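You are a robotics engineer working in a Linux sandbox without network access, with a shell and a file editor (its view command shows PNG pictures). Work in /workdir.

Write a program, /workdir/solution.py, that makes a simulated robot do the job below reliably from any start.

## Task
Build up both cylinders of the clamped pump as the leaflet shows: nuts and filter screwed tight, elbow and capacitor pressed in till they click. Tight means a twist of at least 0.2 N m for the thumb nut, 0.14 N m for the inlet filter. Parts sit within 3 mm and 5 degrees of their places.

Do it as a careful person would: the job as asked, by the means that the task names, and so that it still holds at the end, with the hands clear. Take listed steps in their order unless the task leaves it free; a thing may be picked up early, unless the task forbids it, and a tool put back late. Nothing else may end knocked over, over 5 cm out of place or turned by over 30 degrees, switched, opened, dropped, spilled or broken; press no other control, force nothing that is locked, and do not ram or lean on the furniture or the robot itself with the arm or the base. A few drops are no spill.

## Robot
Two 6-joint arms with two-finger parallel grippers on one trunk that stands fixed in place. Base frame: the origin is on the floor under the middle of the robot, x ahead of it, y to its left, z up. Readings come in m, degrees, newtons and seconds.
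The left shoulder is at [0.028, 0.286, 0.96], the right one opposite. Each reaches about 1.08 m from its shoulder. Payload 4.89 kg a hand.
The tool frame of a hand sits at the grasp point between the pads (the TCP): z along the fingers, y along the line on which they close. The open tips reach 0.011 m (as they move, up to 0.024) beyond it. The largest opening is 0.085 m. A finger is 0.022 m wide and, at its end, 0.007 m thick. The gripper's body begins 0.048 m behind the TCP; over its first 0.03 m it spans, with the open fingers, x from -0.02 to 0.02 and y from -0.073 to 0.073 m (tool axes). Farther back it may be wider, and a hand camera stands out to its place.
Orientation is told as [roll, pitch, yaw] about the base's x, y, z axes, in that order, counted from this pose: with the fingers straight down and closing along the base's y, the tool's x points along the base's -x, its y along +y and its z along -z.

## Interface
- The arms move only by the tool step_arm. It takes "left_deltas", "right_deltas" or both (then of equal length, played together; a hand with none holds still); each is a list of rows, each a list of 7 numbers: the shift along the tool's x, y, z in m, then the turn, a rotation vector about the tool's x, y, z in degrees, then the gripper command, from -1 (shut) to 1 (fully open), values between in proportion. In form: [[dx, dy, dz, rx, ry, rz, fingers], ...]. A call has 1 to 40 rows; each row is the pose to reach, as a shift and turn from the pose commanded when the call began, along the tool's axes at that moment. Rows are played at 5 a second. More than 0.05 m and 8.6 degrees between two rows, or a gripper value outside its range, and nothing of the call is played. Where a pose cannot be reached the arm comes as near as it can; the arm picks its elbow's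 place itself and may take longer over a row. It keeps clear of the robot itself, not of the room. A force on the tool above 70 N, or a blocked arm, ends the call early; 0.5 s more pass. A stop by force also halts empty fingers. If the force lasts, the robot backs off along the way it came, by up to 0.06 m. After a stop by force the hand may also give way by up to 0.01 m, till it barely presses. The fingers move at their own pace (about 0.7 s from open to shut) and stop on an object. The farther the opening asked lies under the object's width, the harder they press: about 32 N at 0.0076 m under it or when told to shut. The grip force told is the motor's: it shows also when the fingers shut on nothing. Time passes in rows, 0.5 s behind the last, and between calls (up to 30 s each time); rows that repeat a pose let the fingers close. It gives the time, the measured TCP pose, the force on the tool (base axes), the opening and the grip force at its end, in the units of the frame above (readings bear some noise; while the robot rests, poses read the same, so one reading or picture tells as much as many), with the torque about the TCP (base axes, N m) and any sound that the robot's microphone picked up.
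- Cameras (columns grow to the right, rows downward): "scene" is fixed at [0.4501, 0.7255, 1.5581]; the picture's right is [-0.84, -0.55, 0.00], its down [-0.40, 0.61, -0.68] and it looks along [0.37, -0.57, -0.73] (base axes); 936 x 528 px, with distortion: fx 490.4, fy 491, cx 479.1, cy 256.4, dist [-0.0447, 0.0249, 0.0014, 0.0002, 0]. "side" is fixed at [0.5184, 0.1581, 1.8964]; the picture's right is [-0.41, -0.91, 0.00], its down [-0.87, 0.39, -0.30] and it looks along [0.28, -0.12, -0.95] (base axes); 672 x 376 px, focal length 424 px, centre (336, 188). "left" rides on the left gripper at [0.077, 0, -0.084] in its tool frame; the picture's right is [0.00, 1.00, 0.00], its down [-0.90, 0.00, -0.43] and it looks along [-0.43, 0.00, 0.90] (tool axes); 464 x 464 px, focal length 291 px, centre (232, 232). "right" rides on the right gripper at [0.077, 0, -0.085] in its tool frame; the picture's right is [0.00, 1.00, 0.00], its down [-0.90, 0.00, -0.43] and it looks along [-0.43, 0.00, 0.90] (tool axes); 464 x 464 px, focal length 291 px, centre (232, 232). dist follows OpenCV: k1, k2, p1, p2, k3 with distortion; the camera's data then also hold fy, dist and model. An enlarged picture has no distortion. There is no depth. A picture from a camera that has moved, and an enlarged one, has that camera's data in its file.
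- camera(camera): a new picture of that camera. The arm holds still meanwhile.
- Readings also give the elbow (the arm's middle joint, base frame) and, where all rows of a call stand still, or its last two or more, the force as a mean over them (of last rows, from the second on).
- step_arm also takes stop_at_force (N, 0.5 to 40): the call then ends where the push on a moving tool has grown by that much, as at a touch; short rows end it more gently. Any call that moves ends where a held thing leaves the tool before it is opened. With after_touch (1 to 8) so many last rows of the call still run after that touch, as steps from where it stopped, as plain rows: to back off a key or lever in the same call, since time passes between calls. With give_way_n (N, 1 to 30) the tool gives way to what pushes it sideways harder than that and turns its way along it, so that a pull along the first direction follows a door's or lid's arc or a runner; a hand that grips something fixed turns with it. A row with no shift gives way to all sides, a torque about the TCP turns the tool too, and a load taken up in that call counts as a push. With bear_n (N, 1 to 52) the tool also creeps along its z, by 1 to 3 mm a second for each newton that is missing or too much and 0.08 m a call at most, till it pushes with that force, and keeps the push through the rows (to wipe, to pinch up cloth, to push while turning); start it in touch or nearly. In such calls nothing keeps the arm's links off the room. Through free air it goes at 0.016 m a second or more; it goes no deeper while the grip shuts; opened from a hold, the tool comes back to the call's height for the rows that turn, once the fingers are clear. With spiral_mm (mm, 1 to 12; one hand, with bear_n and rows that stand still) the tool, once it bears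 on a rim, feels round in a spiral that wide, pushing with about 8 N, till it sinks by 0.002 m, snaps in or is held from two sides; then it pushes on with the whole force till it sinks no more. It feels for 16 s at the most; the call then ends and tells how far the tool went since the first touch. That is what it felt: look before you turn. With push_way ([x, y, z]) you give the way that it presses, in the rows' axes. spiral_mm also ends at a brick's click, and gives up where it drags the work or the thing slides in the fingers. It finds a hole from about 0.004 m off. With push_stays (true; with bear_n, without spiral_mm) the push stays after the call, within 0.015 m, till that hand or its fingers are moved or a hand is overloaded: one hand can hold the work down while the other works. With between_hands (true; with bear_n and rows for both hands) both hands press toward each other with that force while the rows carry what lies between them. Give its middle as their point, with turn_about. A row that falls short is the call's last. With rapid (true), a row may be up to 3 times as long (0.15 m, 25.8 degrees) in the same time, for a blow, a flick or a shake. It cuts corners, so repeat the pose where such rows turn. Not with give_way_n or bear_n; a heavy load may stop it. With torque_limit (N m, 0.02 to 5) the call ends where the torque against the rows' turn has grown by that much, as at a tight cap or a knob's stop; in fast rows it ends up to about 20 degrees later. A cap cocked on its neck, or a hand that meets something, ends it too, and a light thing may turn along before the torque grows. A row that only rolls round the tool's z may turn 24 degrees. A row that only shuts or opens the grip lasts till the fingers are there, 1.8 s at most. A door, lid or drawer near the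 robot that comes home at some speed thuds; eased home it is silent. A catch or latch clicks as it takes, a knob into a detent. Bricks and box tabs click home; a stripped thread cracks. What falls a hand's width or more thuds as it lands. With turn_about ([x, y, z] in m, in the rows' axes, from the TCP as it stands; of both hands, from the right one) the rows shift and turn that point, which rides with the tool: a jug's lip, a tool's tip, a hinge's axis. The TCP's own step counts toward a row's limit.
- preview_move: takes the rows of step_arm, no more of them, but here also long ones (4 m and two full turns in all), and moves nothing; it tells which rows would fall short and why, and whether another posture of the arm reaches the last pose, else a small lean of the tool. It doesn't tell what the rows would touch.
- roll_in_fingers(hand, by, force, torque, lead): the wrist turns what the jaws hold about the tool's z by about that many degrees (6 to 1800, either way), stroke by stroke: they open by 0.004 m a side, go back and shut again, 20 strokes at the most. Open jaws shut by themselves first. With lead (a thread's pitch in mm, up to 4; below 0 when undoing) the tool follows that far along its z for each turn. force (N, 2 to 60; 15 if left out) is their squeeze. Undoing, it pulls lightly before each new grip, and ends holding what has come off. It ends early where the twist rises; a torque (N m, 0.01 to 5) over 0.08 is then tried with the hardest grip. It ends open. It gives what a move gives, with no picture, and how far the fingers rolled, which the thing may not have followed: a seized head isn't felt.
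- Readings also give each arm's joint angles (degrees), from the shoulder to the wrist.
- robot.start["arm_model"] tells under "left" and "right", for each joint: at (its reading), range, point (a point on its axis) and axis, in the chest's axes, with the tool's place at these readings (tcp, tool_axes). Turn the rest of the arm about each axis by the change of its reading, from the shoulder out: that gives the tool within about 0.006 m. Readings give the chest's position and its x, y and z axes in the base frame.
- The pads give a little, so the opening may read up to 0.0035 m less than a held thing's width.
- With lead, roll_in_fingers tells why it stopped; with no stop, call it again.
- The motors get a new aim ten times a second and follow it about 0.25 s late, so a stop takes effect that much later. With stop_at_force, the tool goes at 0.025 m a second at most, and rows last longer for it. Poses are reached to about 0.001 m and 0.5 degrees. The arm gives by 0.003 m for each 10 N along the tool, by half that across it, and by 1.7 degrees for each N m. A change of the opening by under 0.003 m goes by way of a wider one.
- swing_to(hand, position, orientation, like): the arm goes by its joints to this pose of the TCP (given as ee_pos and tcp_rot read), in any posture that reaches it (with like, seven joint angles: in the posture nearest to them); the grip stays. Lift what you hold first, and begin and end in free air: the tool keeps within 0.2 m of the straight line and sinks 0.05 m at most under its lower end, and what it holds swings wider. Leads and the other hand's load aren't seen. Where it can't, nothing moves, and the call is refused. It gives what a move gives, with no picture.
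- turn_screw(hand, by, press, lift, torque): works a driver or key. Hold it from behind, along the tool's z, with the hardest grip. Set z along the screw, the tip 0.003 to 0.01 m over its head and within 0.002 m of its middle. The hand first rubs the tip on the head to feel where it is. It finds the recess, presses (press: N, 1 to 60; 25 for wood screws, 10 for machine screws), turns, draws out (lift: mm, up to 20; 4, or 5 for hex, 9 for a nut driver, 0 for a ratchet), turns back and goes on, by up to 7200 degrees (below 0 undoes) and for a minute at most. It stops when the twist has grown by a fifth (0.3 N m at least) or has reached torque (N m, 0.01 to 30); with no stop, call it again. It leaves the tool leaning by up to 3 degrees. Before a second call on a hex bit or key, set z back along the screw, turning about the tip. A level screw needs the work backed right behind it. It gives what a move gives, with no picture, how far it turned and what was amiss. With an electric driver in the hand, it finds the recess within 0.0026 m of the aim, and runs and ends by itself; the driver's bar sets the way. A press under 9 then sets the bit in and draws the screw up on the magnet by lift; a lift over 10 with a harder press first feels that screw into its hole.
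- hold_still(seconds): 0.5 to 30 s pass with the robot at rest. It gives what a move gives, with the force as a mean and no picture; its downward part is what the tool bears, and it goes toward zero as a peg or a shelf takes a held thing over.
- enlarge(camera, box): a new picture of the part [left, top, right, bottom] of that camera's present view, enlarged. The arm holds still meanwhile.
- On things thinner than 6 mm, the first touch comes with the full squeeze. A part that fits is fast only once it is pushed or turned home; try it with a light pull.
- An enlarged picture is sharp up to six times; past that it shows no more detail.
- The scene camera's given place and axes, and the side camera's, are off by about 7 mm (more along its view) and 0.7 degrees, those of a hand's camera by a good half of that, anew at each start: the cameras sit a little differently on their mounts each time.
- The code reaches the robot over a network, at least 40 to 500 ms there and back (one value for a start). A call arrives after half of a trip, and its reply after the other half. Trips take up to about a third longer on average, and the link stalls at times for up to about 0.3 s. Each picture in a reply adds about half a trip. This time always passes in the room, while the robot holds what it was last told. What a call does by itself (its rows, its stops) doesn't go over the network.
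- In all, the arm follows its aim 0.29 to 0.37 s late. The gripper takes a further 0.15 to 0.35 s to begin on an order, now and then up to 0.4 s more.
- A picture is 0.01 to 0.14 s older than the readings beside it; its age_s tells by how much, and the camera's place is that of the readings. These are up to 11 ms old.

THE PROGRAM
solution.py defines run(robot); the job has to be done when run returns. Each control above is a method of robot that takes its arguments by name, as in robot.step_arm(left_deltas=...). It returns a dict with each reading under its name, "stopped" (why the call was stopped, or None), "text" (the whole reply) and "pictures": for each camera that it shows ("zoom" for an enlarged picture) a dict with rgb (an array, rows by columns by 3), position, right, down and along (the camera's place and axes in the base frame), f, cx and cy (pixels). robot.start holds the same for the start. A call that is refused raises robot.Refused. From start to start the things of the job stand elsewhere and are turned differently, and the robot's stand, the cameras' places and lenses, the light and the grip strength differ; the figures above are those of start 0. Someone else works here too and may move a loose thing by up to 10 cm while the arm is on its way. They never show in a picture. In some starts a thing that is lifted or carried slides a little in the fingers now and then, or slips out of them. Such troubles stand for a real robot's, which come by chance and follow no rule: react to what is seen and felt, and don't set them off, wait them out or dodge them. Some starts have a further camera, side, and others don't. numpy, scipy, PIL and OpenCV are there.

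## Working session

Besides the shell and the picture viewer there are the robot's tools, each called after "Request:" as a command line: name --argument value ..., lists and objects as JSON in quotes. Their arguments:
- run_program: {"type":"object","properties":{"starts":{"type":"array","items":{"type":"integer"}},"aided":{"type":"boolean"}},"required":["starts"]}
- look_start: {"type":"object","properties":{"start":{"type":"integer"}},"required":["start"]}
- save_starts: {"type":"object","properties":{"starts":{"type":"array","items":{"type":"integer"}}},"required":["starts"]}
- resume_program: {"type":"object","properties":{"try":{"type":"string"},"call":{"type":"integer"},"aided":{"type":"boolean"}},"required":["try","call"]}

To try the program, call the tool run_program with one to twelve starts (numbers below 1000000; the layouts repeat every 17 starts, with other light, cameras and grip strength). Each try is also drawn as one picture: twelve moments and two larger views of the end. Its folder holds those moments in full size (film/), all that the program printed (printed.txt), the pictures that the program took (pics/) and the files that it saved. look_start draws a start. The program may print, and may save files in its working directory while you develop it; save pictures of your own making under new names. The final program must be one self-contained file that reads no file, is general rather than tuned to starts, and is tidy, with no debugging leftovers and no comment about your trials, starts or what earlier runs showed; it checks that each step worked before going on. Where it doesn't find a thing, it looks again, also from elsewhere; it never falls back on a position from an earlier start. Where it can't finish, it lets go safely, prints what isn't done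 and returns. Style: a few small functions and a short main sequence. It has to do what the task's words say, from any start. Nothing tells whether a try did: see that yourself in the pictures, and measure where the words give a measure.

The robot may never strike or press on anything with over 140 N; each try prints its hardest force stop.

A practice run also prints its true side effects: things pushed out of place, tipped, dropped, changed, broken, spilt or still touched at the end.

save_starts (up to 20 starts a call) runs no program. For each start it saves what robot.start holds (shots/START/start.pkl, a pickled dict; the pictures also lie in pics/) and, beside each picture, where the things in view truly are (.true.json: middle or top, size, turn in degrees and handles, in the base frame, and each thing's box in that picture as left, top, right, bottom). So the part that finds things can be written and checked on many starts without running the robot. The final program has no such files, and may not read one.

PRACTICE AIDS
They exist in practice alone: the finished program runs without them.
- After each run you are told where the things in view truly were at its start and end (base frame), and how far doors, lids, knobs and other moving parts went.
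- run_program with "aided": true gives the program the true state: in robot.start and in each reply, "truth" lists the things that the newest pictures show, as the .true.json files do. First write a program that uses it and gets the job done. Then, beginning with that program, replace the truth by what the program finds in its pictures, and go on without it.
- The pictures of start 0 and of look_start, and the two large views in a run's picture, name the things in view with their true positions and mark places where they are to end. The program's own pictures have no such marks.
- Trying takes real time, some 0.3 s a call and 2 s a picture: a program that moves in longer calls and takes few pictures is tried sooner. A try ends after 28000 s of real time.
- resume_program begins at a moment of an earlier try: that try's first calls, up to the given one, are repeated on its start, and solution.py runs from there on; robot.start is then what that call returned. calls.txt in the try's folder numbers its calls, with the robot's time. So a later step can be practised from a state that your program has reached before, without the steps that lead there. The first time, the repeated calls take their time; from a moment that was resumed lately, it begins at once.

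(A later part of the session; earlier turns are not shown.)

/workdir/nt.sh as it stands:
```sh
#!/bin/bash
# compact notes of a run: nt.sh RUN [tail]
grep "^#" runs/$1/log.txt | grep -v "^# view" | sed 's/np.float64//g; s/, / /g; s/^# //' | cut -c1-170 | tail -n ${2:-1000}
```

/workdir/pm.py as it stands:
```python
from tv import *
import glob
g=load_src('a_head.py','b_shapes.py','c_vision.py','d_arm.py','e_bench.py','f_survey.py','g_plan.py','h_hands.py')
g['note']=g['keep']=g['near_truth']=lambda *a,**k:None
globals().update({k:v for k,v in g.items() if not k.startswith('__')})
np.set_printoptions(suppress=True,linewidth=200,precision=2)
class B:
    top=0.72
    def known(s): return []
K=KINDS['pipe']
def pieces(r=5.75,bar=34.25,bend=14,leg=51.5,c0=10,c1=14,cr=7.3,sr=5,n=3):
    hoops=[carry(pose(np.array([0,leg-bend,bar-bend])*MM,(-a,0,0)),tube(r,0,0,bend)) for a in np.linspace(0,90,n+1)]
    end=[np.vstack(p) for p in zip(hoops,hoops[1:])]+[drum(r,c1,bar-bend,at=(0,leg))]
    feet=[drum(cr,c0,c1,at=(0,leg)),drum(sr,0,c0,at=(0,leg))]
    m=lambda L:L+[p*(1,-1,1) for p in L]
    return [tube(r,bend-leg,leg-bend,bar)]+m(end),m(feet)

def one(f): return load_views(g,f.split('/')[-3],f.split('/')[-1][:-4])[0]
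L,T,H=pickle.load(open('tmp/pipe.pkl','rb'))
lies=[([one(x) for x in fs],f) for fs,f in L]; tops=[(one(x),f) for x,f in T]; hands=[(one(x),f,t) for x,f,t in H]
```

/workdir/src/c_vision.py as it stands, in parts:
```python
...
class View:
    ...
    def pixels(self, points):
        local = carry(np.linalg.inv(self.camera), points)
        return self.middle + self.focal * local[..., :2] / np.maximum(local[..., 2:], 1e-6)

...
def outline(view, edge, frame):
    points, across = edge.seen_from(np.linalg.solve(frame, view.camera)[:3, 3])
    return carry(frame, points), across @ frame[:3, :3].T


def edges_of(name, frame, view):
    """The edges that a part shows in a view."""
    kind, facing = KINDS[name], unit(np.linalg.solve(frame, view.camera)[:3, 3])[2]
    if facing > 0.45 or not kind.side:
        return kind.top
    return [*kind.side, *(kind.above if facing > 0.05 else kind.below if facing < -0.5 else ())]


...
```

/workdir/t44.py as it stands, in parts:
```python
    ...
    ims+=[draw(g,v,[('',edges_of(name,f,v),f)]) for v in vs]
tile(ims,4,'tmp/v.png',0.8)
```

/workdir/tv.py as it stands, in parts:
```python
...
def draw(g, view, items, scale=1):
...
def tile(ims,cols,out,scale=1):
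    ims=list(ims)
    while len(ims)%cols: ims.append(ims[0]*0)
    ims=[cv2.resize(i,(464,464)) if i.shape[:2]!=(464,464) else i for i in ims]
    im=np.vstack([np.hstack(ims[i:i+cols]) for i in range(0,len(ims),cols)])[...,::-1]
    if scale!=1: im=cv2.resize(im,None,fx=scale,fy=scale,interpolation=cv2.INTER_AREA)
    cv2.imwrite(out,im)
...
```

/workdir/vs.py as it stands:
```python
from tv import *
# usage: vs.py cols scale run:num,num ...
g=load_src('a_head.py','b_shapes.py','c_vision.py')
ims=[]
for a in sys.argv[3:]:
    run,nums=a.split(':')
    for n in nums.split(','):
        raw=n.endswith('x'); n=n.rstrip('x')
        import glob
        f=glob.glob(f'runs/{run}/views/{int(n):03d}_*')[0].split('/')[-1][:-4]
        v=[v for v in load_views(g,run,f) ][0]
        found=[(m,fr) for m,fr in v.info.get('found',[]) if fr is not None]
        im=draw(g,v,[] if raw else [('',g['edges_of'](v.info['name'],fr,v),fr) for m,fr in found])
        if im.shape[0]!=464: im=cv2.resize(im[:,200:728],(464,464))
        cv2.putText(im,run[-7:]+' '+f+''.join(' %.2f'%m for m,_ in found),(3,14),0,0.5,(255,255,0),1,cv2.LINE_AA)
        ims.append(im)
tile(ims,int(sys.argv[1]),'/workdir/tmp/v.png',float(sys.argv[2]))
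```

```bash
cd /workdir; pkill -f 'seq 1 40'; ls runs/030_start46/film; ./nt.sh 030_start46 | grep -vE '^(at|guess|turns)' | awk '/PLAN elbow/{p=1} /PLAN (cap|filter|sleeve|plate)/{p=0} p' | cut -c1-170 | head -120; echo ====; ./nt.sh 030_start48 | awk '/PLAN elbow/{p=1} /PLAN (cap|filter|sleeve|plate)/{p=0} p' | cut -c1-170 | head -40
```

```text
00_0s.png
01_52s.png
02_171s.png
03_274s.png
04_488s.png
05_749s.png
06_1199s.png
07_1548s.png
08_1939s.png
09_2306s.png
10_2518s.png
11_2855s.png
PLAN elbow left 9.1 STOP lean 15 15 [0.932 0.031 0.72] tilt 0 0 116.7
find elbow ((0.69) [0.1 -0.2 -0.0] (0.4))
near [0.0 0.0]
TROUBLE the elbow is no longer under the hand
done 
still [0.0 0.0] [0.0 -0.0 0.0 0.0 0.0 0.0]
still [0.0 0.0] [0.0 -0.0 0.0 0.0 0.0 0.0]
examine elbow 0.1973 [0.9841 0.0748 0.7222] tilt 30.0 low 0.0 
examine elbow 0.754 [1.0106 0.0787 0.7278] tilt 89.9999 low 0.0 
PLAN elbow left 20.0 STOP lean 38 38 [1.011 0.079 0.728] tilt 90 90 326.6
find elbow ((0.89) [-0.3 -0.1 0.0] (0.0))
near [0.98 1.0]
in hand elbow 0.4781 [-8.6 0.1 0.7 -0.1 -0.5 -0.0] 
in hand elbow 0.4919 [0.0 -0.0 0.0 -0.0 0.0 -0.0] 
done 
still [0.9 0.86] [0.1 0.3 -0.8 -0.6 0.0 -0.0]
still [0.9 0.86] [0.1 0.3 -0.8 -0.6 0.0 -0.0]
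PLAN elbow right 6.7 seat lean 45 45 [0.626 -0.321 0.728] tilt 90 0 2172.0
find elbow ((0.82) [0.7 1.4 0.1] (0.0)) ((0.12) [30.6 -9.7 0.0] (0.0))
near [1.0 1.0]
TROUBLE the elbow did not come up with the hand
done 
still [0.06 0.0] [-0.9 -1.0 -0.0 0.0 -0.0 -0.1]
still [0.04 0.0] [-0.1 -0.3 -0.0 0.0 -0.0 -0.0]
examine elbow 0.8526 [0.6258 -0.3298 0.7278] tilt 89.9998 low 0.0 
PLAN elbow right 6.8 seat lean 52 38 [0.626 -0.33 0.728] tilt 90 0 2212.2
find elbow ((0.8) [0.2 0.0 0.0] (-0.0))
near [0.88 1.0]
in hand elbow 0.5964 [-11.1 -0.3 -0.6 0.1 7.5 -0.0] 
in hand elbow 0.5685 [0.0 -0.0 -0.0 0.0 -0.1 0.0] 
TROUBLE once the elbow did not click
in hand elbow 0.5422 [-18.1 0.1 16.4 0.1 37.3 -0.1] 
in hand elbow 0.5252 [-0.0 -0.0 0.0 0.1 -0.0 -0.0] 
TROUBLE the elbow did not click
done 
still [0.14 0.43] [1.4 -1.5 0.0 0.0 0.0 -0.2]
still [0.46 0.84] [0.9 -1.4 0.0 0.0 0.0 -1.5]
PLAN elbow right 1.0 seat lean 7 8 [0.663 -0.313 0.72] tilt 0 0 2367.2
find elbow ((0.42) [-3.4 -4.7 -0.0] (1.7)) ((0.04) [-0.8 29.7 0.0] (0.1))
still [0.14 0.23] [1.3 0.7 -0.0 -0.0 0.0 -0.4]
TROUBLE the elbow is not where it was
done 
still [0.36 0.8] [1.0 3.2 -0.0 -0.0 0.0 -1.2]
still [0.46 0.84] [0.8 -1.5 0.0 0.1 0.0 -1.4]
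PLAN elbow right 1.0 seat lean 7 8 [0.663 -0.313 0.72] tilt 0 0 2381.0
find elbow ((0.24) [-4.4 6.3 -0.0] (5.5)) ((0.08) [-17.0 32.6 -0.0] (-6.8))
still [0.34 0.26] [1.3 -2.8 -0.0 -0.0 0.0 -1.8]
TROUBLE the elbow is not where it was
done 
still [0.39 0.33] [1.0 -2.4 -0.0 -0.0 0.0 -0.4]
still [0.46 0.84] [0.9 -1.5 0.0 0.1 0.0 -1.3]
PLAN elbow right 1.2 seat lean 8 8 [0.663 -0.313 0.72] tilt 0 0 2396.9
find elbow ((0.53) [-1.6 -2.3 -0.0] (-0.6)) ((0.07) [-7.3 30.2 0.0] (-0.3))
near [0.31 0.84]
TROUBLE the fingers have no hold on the elbow
done 
still [0.41 0.8] [-1.6 0.2 -0.0 0.0 -0.0 0.2]
still [0.41 0.8] [-1.6 0.2 -0.0 0.0 -0.0 0.2]
PLAN elbow right 0.0 GRAB lean 0 0 [0.661 -0.315 0.72] tilt 0 0 2417.1
find elbow ((0.49) [-7.7 3.7 -0.0] (4.0))
TROUBLE the elbow is not where it was
done 
still [0.29 0.73] [2.2 -3.4 0.0 0.0 0.0 -0.3]
still [0.48 0.0] [-0.2 -1.6 0.0 0.0 -0.0 -0.7]
examine elbow 0.7978 [0.6414 -0.3111 0.7278] tilt 90.0 low 0.0 
PLAN elbow right 0.2 GRAB lean 0 0 [0.641 -0.311 0.728] tilt 90 90 2437.6
find elbow ((0.7) [-0.3 -0.2 -0.0] (0.0))
near [0.93 0.62]
done 
still [0.58 0.29] [-0.0 0.3 -1.3 -1.0 -0.0 -0.0]
still [0.61 0.66] [-0.0 0.2 -0.8 -1.7 0.0 -0.0]
PLAN elbow right 6.6 seat lean 45 45 [0.754 -0.554 0.728] tilt 90 0 2488.3
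find elbow ((0.78) [-2.8 0.4 0.0] (0.0))
near [1.0 1.0]
in hand elbow 0.5635 [-8.3 -0.4 -0.7 0.1 0.8 0.0] 
TROUBLE the right arm did not arrive (stopped in row 21 (right hand): the held thing left the tool; the commanded pose is now the measured one)
done 
still [0.02 0.0] [0.0 -0.7 0.0 0.0 0.0 0.0]
still [0.04 0.0] [0.0 0.6 -0.0 -0.0 0.0 0.1]
examine elbow 0.7617 [0.7765 -0.2405 0.7278] tilt 90.0001 low -0.0 
examine elbow 0.7376 [0.7762 -0.2406 0.7278] tilt 90.0 low -0.0 
PLAN elbow right 10.4 STOP lean 45 45 [0.776 -0.24 0.728] tilt 90 0 2563.6
find elbow ((0.81) [-0.6 1.0 0.1] (-0.0)) ((0.1) [-19.6 29.1 0.0] (-0.0))
near [1.0 1.0]
in hand elbow 0.4696 [-0.1 -0.3 -0.1 0.1 -0.1 0.1] 
in hand elbow 0.5704 [0.0 -0.6 0.0 0.1 -0.1 0.0] 
done 
still [0.84 0.91] [0.1 0.4 0.0 -0.1 -0.0 0.3]
still [0.84 0.91] [0.1 0.4 0.0 -0.1 -0.0 0.3]
PLAN elbow right 1.0 seat lean 8 8 [0.668 -0.306 0.72] tilt 0 0 2617.6
find elbow ((0.96) [-0.4 -0.0 -0.1] (0.3)) ((0.11) [-0.5 13.4 0.0] (-1.6))
near [0.88 1.0]
in hand elbow 0.7145 [0.3 -0.6 0.1 -1.1 0.1 -0.1] 
in hand elbow 0.7496 [0.1 -0.3 0.0 -0.6 0.0 0.0] 
done 
still [0.91 0.98] [0.7 0.3 -0.1 0.0 0.0 -0.1]
still [0.91 0.98] [0.7 0.3 -0.1 0.0 0.0 -0.1]
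====
PLAN elbow right 9.3 STOP lean 15 15 [0.978 -0.111 0.72] tilt 0 0 170.8
find elbow ((0.85) [-0.0 -0.6 0.1] (-0.9)) ((0.16) [-2.1 -13.0 0.0] (-0.3))
near [1.0 1.0]
in hand elbow 0.3194 [0.4 -0.1 0.1 -0.0 0.2 0.0] 
TROUBLE the elbow lies askew in the fingers
done 
still [0.15 0.25] [0.9 2.8 0.0 -0.0 0.0 -0.3]
still [0.01 0.0] [0.4 0.0 0.0 -0.0 0.0 -0.0]
examine elbow 0.7932 [0.6566 -0.731 0.7278] tilt 90.0002 low -0.0 
PLAN elbow right 10.6 STOP lean 45 45 [0.657 -0.731 0.728] tilt 90 0 2080.4
find elbow ((0.85) [0.4 0.6 0.1] (0.0))
near [0.95 1.0]
in hand elbow 0.4493 [0.1 -0.1 0.1 0.1 0.4 -0.1] 
in hand elbow 0.4643 [0.1 -0.0 0.0 0.1 0.4 -0.0] 
done 
still [0.77 0.84] [0.9 -0.6 0.1 0.0 -0.0 0.9]
still [0.77 0.84] [0.9 -0.6 0.1 0.0 -0.0 0.9]
PLAN elbow right 1.0 seat lean 8 8 [0.696 -0.733 0.72] tilt 0 0 2133.0
find elbow ((0.69) [-0.7 0.4 -0.0] (0.2))
near [1.0 0.63]
in hand elbow 0.5595 [-0.0 -0.6 0.0 -0.9 -0.0 0.1] 
in hand elbow 0.544 [0.1 -0.2 0.0 -0.3 0.0 0.0] 
at [-0.2 -0.2 26.7 -0.5 0.0 0.1] [0.0 -0.4 0.6] []
at [0.0 -0.4 11.3 -0.1 0.0 -0.2] [0.0 0.2 0.1] []
at [-0.5 0.5 6.9 -0.1 0.0 -0.2] [1.2 0.9 -0.6] []
at [-0.4 -0.2 -0.0 -0.6 -0.1 -0.2] [0.57 1.98 4.29] ['snap']
done 
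still [0.92 0.61] [-0.5 0.4 -0.1 -0.1 0.0 -0.4]
still [0.92 0.61] [-0.5 0.4 -0.1 -0.1 0.0 -0.4]
```

View /workdir/runs/030_start46/film.png

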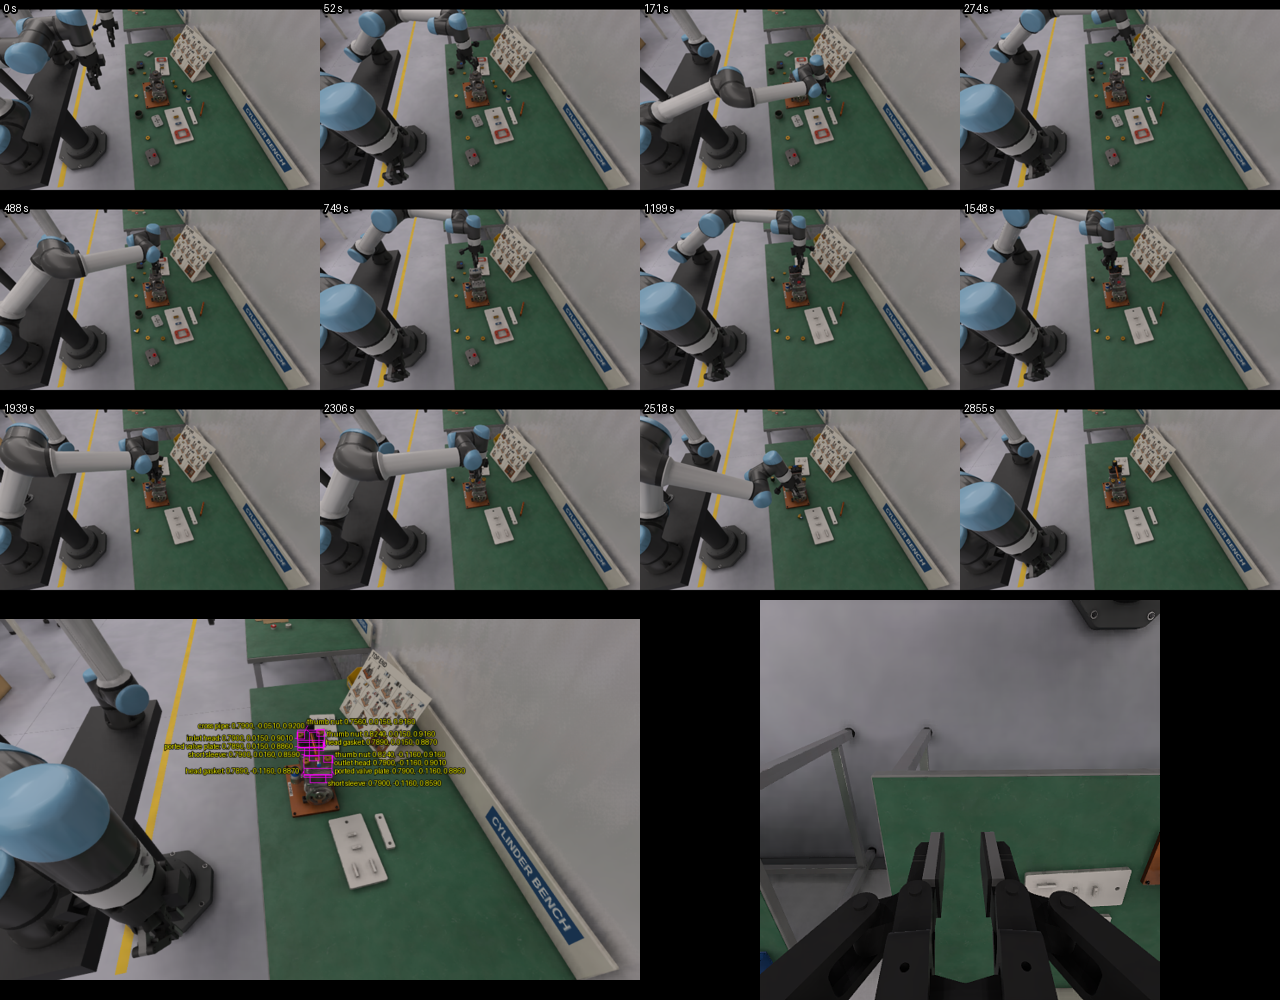

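```bash
cd /workdir; ls runs/030_start46/views | grep -E 'hand_elbow' | tr '\n' ' '; ls runs/030_start48/views | grep -E 'hand_elbow' | tr '\n' ' '; ls runs/029_start25/views | grep -E 'hand_elbow' | tr '\n' ' '; cat > t47.py <<'EOF'
from pm import *
ims=[]
for f in sorted(glob.glob('runs/030_start46/views/*hand_elbow*'))[0::2]+sorted(glob.glob('runs/030_start48/views/*hand_elbow*'))[0:2]:
    v=one(f); i=v.info
    im=draw(g,v,[('',edges_of('elbow',i['found'][0][1],v),i['found'][0][1])])
    for e in edges_of('elbow',i['frame'],v):
        for u in v.pixels(outline(v,e,i['frame'])[0]): cv2.circle(im,(int(u[0]),int(u[1])),1,(0,255,255),-1)
    cv2.putText(im,f[9:16]+f[-19:-4]+' %.2f'%i['found'][0][0],(3,14),0,0.5,(255,255,0),1,cv2.LINE_AA); ims.append(im)
tile(ims,4,'tmp/v.png',0.9)
EOF
python t47.py
```

```text
043_hand_elbow.pkl 044_hand_elbow.pkl 148_hand_elbow.pkl 149_hand_elbow.pkl 150_hand_elbow.pkl 151_hand_elbow.pkl 179_hand_elbow.pkl 190_hand_elbow.pkl 191_hand_elbow.pkl 195_hand_elbow.pkl 196_hand_elbow.pkl 023_hand_elbow.pkl 116_hand_elbow.pkl 117_hand_elbow.pkl 121_hand_elbow.pkl 122_hand_elbow.pkl 271_hand_elbow.pkl 281_hand_elbow.pkl 282_hand_elbow.pkl 283_hand_elbow.pkl 284_hand_elbow.pkl 294_hand_elbow.pkl 295_hand_elbow.pkl 299_hand_elbow.pkl 300_hand_elbow.pkl 
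```

View /workdir/tmp/v.png

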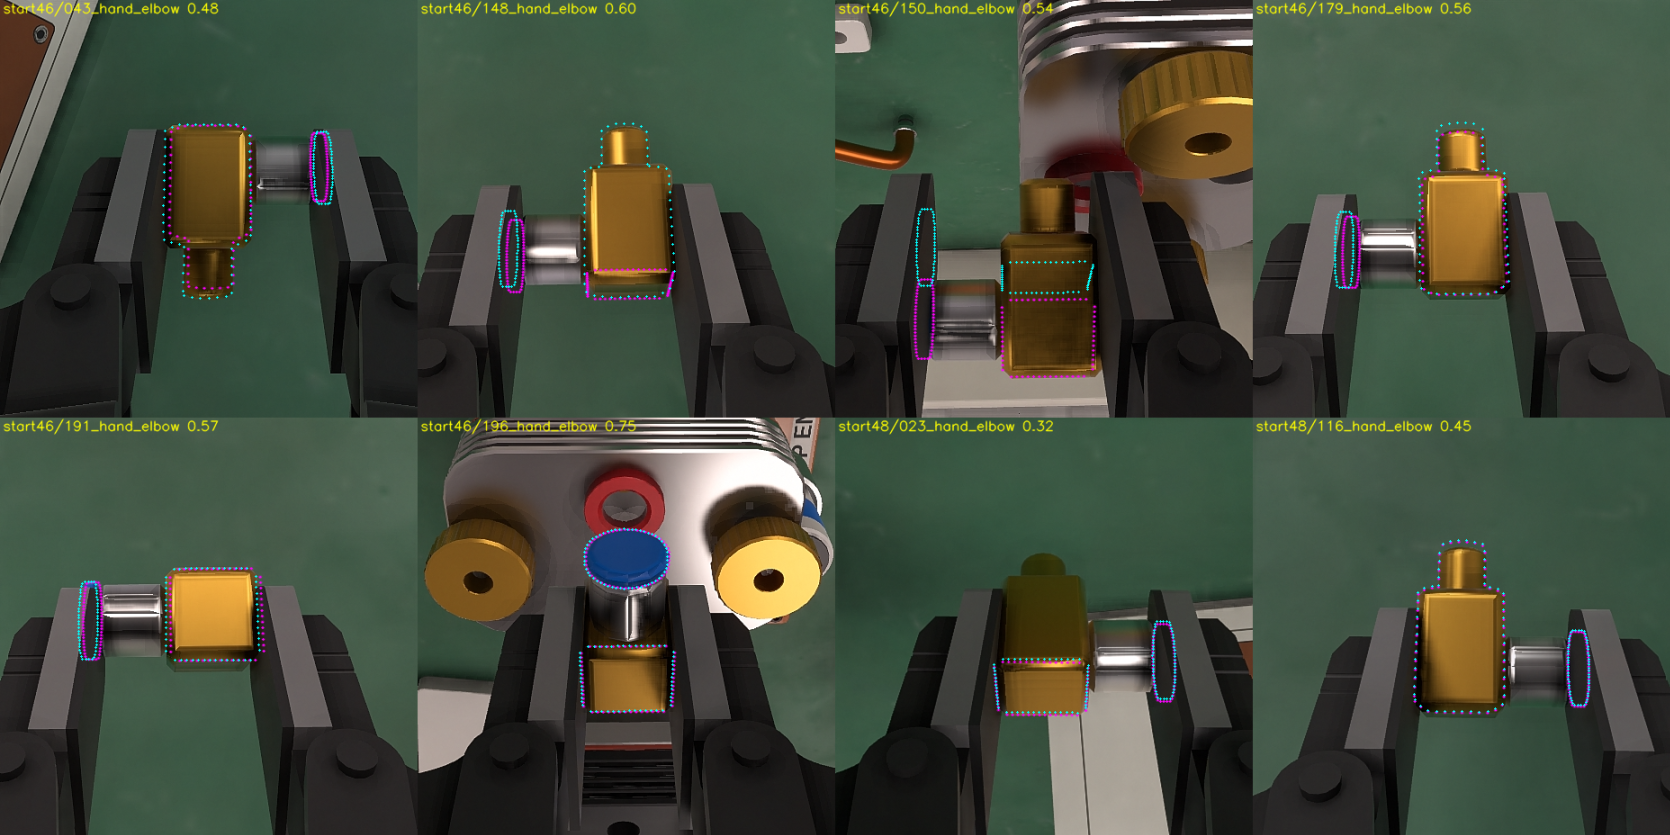

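```bash
cd /workdir; show(){ grep -A$3 -m1 "$2" runs/$1/log.txt | sed -E 's/\| (torque|joint angles|grasp_force|(left|right) joints allow)[^|]*//g' | cut -c1-330; }; show 030_start48 'TROUBLE the elbow lies' 22; echo; grep -B8 -m1 'TROUBLE the elbow did not come' runs/030_start46/log.txt | sed -E 's/\| (torque|joint angles|(left|right) joints allow)[^|]*//g' | cut -c1-420; echo; grep -B6 -m1 'TROUBLE the outlet head did not come' runs/030_start47/log.txt | sed -E 's/\| (torque|joint angles|(left|right) joints allow)[^|]*//g' | cut -c1-420; echo;  grep -B6 -m1 'TROUBLE the nut did not come' runs/030_start40/log.txt | sed -E 's/\| (torque|joint angles|(left|right) joints allow)[^|]*//g' | cut -c1-420
```

```text
# TROUBLE the elbow lies askew in the fingers
[65] camera {'camera': 'scene'}
    taken
# view 24 trouble
[66] step_arm {'right_deltas': '4 rows, last [0.0, 0.0, 0.0, 0.0, 0.0, -0.0, -1.0]'}
    clock: 216.9 | ee_pos: [0.969, -0.107, 0.8013] | tcp_rot: [0.1, -14.8, -9.8] | wrist_force: [0.0, -0.7, 0.2] | mean force: [-0.02, 0.04, -0.02] | finger_gap: 0.028 
[67] step_arm {'right_deltas': '16 rows, last [-0.0149, -0.0048, -0.0895, 0.0, 0.0, -0.0, -1.0]', 'stop_at_force': 12}
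    clock: 224.5 | ee_pos: [0.9602, -0.1095, 0.8918] | tcp_rot: [0.1, -14.8, -9.8] | wrist_force: [-0.3, -0.3, -0.8] | finger_gap: 0.028 
[68] step_arm {'right_deltas': '21 rows, last [0.0905, -0.2968, 0.0354, 10.3325, 6.5573, 53.9432, -1.0]'}
    clock: 229.9 | ee_pos: [0.8335, -0.389, 0.835] | tcp_rot: [0.6, -7.8, -64.4] | wrist_force: [0.8, 0.0, -0.8] | finger_gap: 0.028 
[69] step_arm {'right_deltas': '20 rows, last [-0.2299, -0.2913, 0.0362, 13.3255, -6.8103, 64.1423, -1.0]'}
    clock: 235.0 | ee_pos: [0.6713, -0.7247, 0.827] | tcp_rot: [-0.2, -15.0, -129.8] | wrist_force: [0.4, 0.7, -1.2] | finger_gap: 0.028 
[70] step_arm {'right_deltas': '4 rows, last [0.0, 0.0, -0.0, 0.0, 0.0, 0.0, -1.0]'}
    clock: 236.9 | ee_pos: [0.6707, -0.7246, 0.8269] | tcp_rot: [-0.2, -15.0, -129.7] | wrist_force: [0.8, -0.1, 0.5] | mean force: [-0.02, -0.01, -0.3] | finger_gap: 0.028 
[71] step_arm {'right_deltas': '21 rows, last [0.0108, 0.0001, 0.0404, -0.0, 0.0, 0.0, -1.0]', 'stop_at_force': 2.5}
    clock: 242.3 | ee_pos: [0.6711, -0.7245, 0.7853] | tcp_rot: [-0.2, -15.0, -129.7] | wrist_force: [0.8, 0.4, 1.1] | finger_gap: 0.028 
[72] step_arm {'right_deltas': '12 rows, last [0.0062, 0.0, 0.0231, 0.0, -0.0, -0.0, -1.0]', 'stop_at_force': 2.5}
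    clock: 245.8 | ee_pos: [0.6708, -0.7248, 0.7608] | tcp_rot: [-0.2, -15.0, -129.7] | wrist_force: [0.5, -0.3, 0.0] | finger_gap: 0.028 
[73] step_arm {'right_deltas': '10 rows, last [0.0017, 0.0, 0.0064, -0.0, 0.0, 0.0, -1.0]', 'stop_at_force': 2.5}
    clock: 248.6 | ee_pos: [0.6707, -0.7248, 0.7585] | tcp_rot: [-0.2, -15.0, -129.7] | wrist_force: [0.2, 0.0, 0.8] | finger_gap: 0.028 | stopped in row 9 (right hand): the force on the tool changed by as much as was asked; the commanded pose now lies on the row's line, as far along as the tool got
[74] step_arm {'right_deltas': '1 rows, last [0.0, 0.0, -0.0, 0.0, 0.0, -0.0, -0.1529]'}
    clock: 250.5 | ee_pos: [0.6702, -0.724, 0.7585] | tcp_rot: [-0.2, -15.0, -129.8] | wrist_force: [0.4, 0.9, 0.9] | mean force: [-0.04, -0.19, 0.08] | finger_gap: 0.0362 
[75] step_arm {'right_deltas': '5 rows, last [-0.0091, 0.0, -0.0338, -0.0, 0.0, -0.0, -0.1529]'}

[621] step_arm {'right_deltas': '1 rows, last [0.0, -0.0, 0.0, 0.0, 0.0, -0.0, -0.1529]'}
    clock: 2184.0 | ee_pos: [0.6026, -0.349, 0.7456] | tcp_rot: [0.2, 45.0, -119.7] | wrist_force: [0.6, 0.8, -0.3] | mean force: [0.17, 0.05, 0.1] | finger_gap: 0.0367 | grasp_force: 0.0 
[622] step_arm {'right_deltas': '1 rows, last [0.0005, 0.0006, 0.0002, -0.0, -0.0, -0.0, -0.1529]'}
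    clock: 2185.0 | ee_pos: [0.6033, -0.3492, 0.7458] | tcp_rot: [0.2, 44.9, -119.7] | wrist_force: [0.6, 1.1, -0.4] | finger_gap: 0.0367 | grasp_force: 0.1 
[623] step_arm {'right_deltas': '1 rows, last [0.0, 0.0, 0.0, 0.0, 0.0, -0.0, -1.0]'}
    clock: 2186.4 | ee_pos: [0.6033, -0.3493, 0.7459] | tcp_rot: [0.2, 45.0, -119.7] | wrist_force: [-0.2, 0.1, 0.1] | mean force: [-0.04, -0.15, 0.14] | finger_gap: 0.0277 | grasp_force: 20.8 
[624] step_arm {'right_deltas': '8 rows, last [0.0339, 0.0, -0.0339, -0.0, -0.0, 0.0, -1.0]', 'stop_at_force': 12}
    clock: 2190.2 | ee_pos: [0.6035, -0.349, 0.7898] | tcp_rot: [0.2, 44.9, -119.7] | wrist_force: [0.3, 0.5, -1.0] | finger_gap: 0.0001 | grasp_force: 16.8 | stopped in row 8 (right hand): the held thing left the tool; the commanded pose is now the measured one
# TROUBLE the elbow did not come up with the hand

[388] step_arm {'right_deltas': '1 rows, last [-0.0003, 0.0008, -0.0003, 0.0, 0.0, 0.0, 0.5059]'}
    clock: 693.2 | ee_pos: [0.6006, -0.8708, 0.7452] | tcp_rot: [-0.1, 0.1, -68.0] | wrist_force: [-0.7, 0.3, -0.1] | finger_gap: 0.0649 | grasp_force: 0.1 
[389] step_arm {'right_deltas': '1 rows, last [-0.0, 0.0, 0.0, 0.0, -0.0, -0.0, -1.0]'}
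    clock: 695.1 | ee_pos: [0.6014, -0.8716, 0.7454] | tcp_rot: [-0.2, 0.1, -68.0] | wrist_force: [0.1, -0.9, 0.2] | mean force: [-0.16, 0.23, 0.32] | finger_gap: 0.0557 | grasp_force: 29.5 
[390] step_arm {'right_deltas': '8 rows, last [-0.0, 0.0, -0.0458, 0.0, 0.0, -0.0, -1.0]', 'stop_at_force': 12}
    clock: 699.3 | ee_pos: [0.6005, -0.8707, 0.7811] | tcp_rot: [-0.2, 0.0, -68.0] | wrist_force: [0.3, -0.2, -0.4] | finger_gap: 0.0 | grasp_force: 24.4 | stopped in row 8 (right hand): the held thing left the tool; the commanded pose is now the measured one
# TROUBLE the outlet head did not come up with the hand

[485] step_arm {'left_deltas': '1 rows, last [0.0007, 0.0003, -0.0001, 0.0, 0.0, 0.0, -0.2235]'}
    clock: 962.9 | ee_pos: [0.7742, 0.5118, 0.7471] | tcp_rot: [0.1, 0.3, -90.1] | wrist_force: [0.2, -1.0, 0.2] | finger_gap: 0.0335 | grasp_force: 0.0 
[486] step_arm {'left_deltas': '1 rows, last [0.0, 0.0, -0.0, 0.0, 0.0, -0.0, -1.0]'}
    clock: 964.4 | ee_pos: [0.7742, 0.5117, 0.7471] | tcp_rot: [0.1, 0.3, -90.1] | wrist_force: [-0.4, -0.5, -0.6] | mean force: [-0.05, -0.08, 0.1] | finger_gap: 0.0246 | grasp_force: 25.9 
[487] step_arm {'left_deltas': '8 rows, last [-0.0, 0.0, -0.043, 0.0, 0.0, 0.0, -1.0]', 'stop_at_force': 12}
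    clock: 968.0 | ee_pos: [0.7734, 0.5121, 0.789] | tcp_rot: [0.1, 0.3, -90.1] | wrist_force: [-0.7, 0.5, -0.5] | finger_gap: 0.0 | grasp_force: 20.6 | stopped in row 8 (left hand): the held thing left the tool; the commanded pose is now the measured one
# TROUBLE the nut did not come up with the hand
```

```bash
cd /workdir; ls runs/030_start40/views | grep keeper | tr '\n' ' '; grep -B7 -m1 'TROUBLE the hand met something on its way to the keeper' runs/030_start40/log.txt | sed -E 's/\| (torque|joint angles|(left|right) joints allow)[^|]*//g' | cut -c1-380; python vs.py 4 0.8 030_start46:152,153,155,156 030_start48:25x,26x,28x 030_start40:$(ls runs/030_start40/views | grep near_keeper | sed -n 2p | cut -c1-3)
```

```text
056_spot_keeper.pkl 057_near_keeper.pkl 058_hand_keeper.pkl 060_done_keeper.pkl 061_done_keeper.pkl 062_examine_keeper.pkl 063_examine_keeper.pkl 064_track_keeper.pkl 065_examine_keeper.pkl 066_examine_keeper.pkl 067_spot_keeper.pkl 068_near_keeper.pkl 070_done_keeper.pkl 071_spot_keeper.pkl 072_near_keeper.pkl 073_hand_keeper.pkl 074_hand_keeper.pkl 075_done_keeper.pkl 076_spot_keeper.pkl 077_near_keeper.pkl 079_done_keeper.pkl 080_spot_keeper.pkl 081_near_keeper.pkl 082_done_keeper.pkl 083_spot_keeper.pkl 084_near_keeper.pkl 085_hand_keeper.pkl 086_hand_keeper.pkl 087_done_keeper.pkl [263] step_arm {'left_deltas': '8 rows, last [-0.0004, 0.0003, 0.074, -0.1007, -0.0994, 0.5579, -0.4824]'}
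    clock: 542.0 | ee_pos: [0.5521, 0.639, 0.7742] | tcp_rot: [-0.1, 0.1, 24.7] | wrist_force: [0.6, 0.2, -1.2] | finger_gap: 0.0221 | grasp_force: 0.0 
[264] enlarge {'camera': 'left', 'box': [163.4986427648001, 201.4212377682498, 294.2794324697112, 332.20202747316085]}
# view 68 near keeper
# near [0.88, 0.97]
[265] step_arm {'left_deltas': '6 rows, last [0.0003, -0.0001, 0.0157, 0.0, 0.0, 0.0, -0.4824]', 'stop_at_force': 5}
    clock: 544.0 | ee_pos: [0.5529, 0.6392, 0.765] | tcp_rot: [-0.1, 0.1, 24.7] | wrist_force: [0.1, -0.3, 0.2] | finger_gap: 0.0221 | grasp_force: 0.1 | stopped in row 6 (left hand): the force on the tool changed by as much as was asked; the commanded pose now lies on the row's line, as far along as the tool got
# TROUBLE the hand met something on its way to the keeper
```

View /workdir/tmp/v.png

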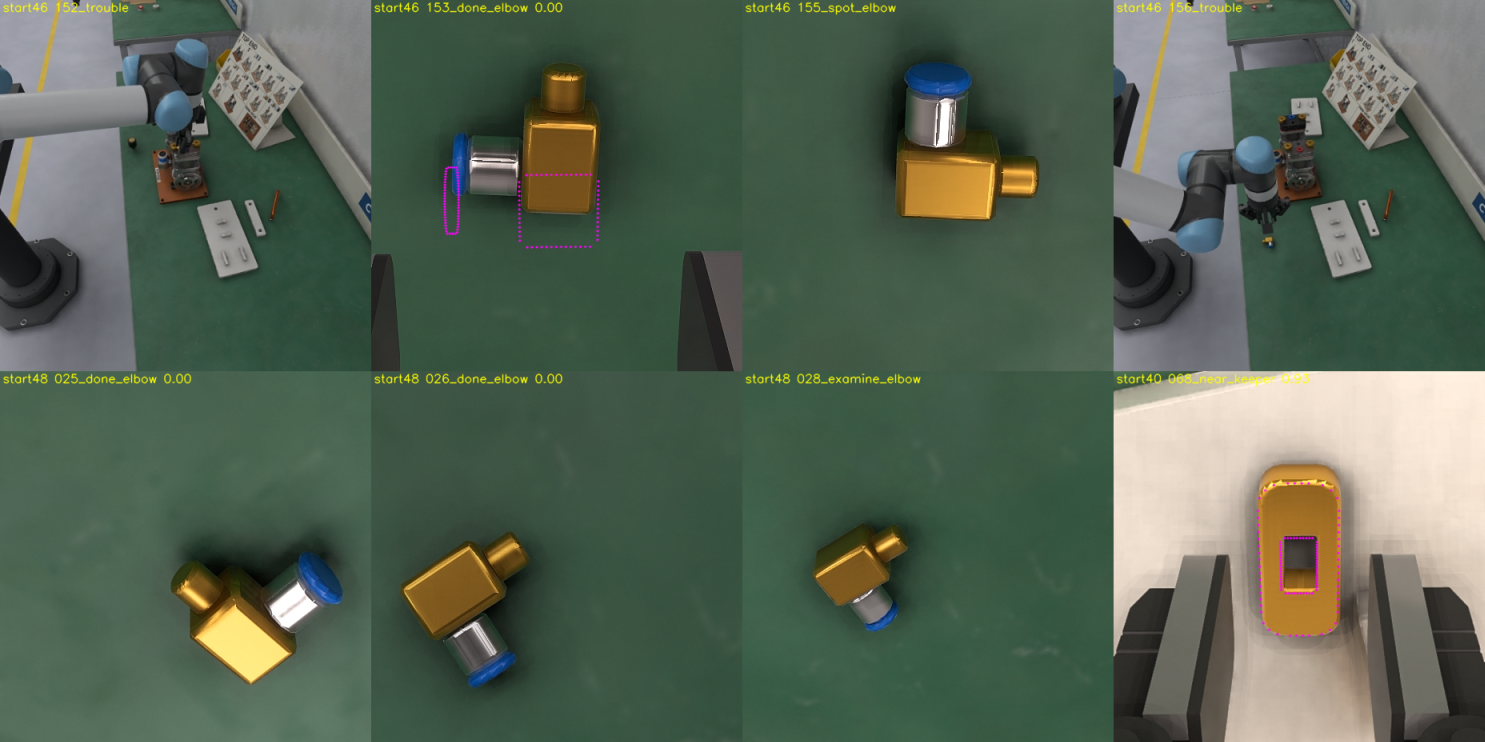

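```bash
cd /workdir; python vs.py 3 1 030_start40:64x,65x,70x
```

```text
(no output)
```

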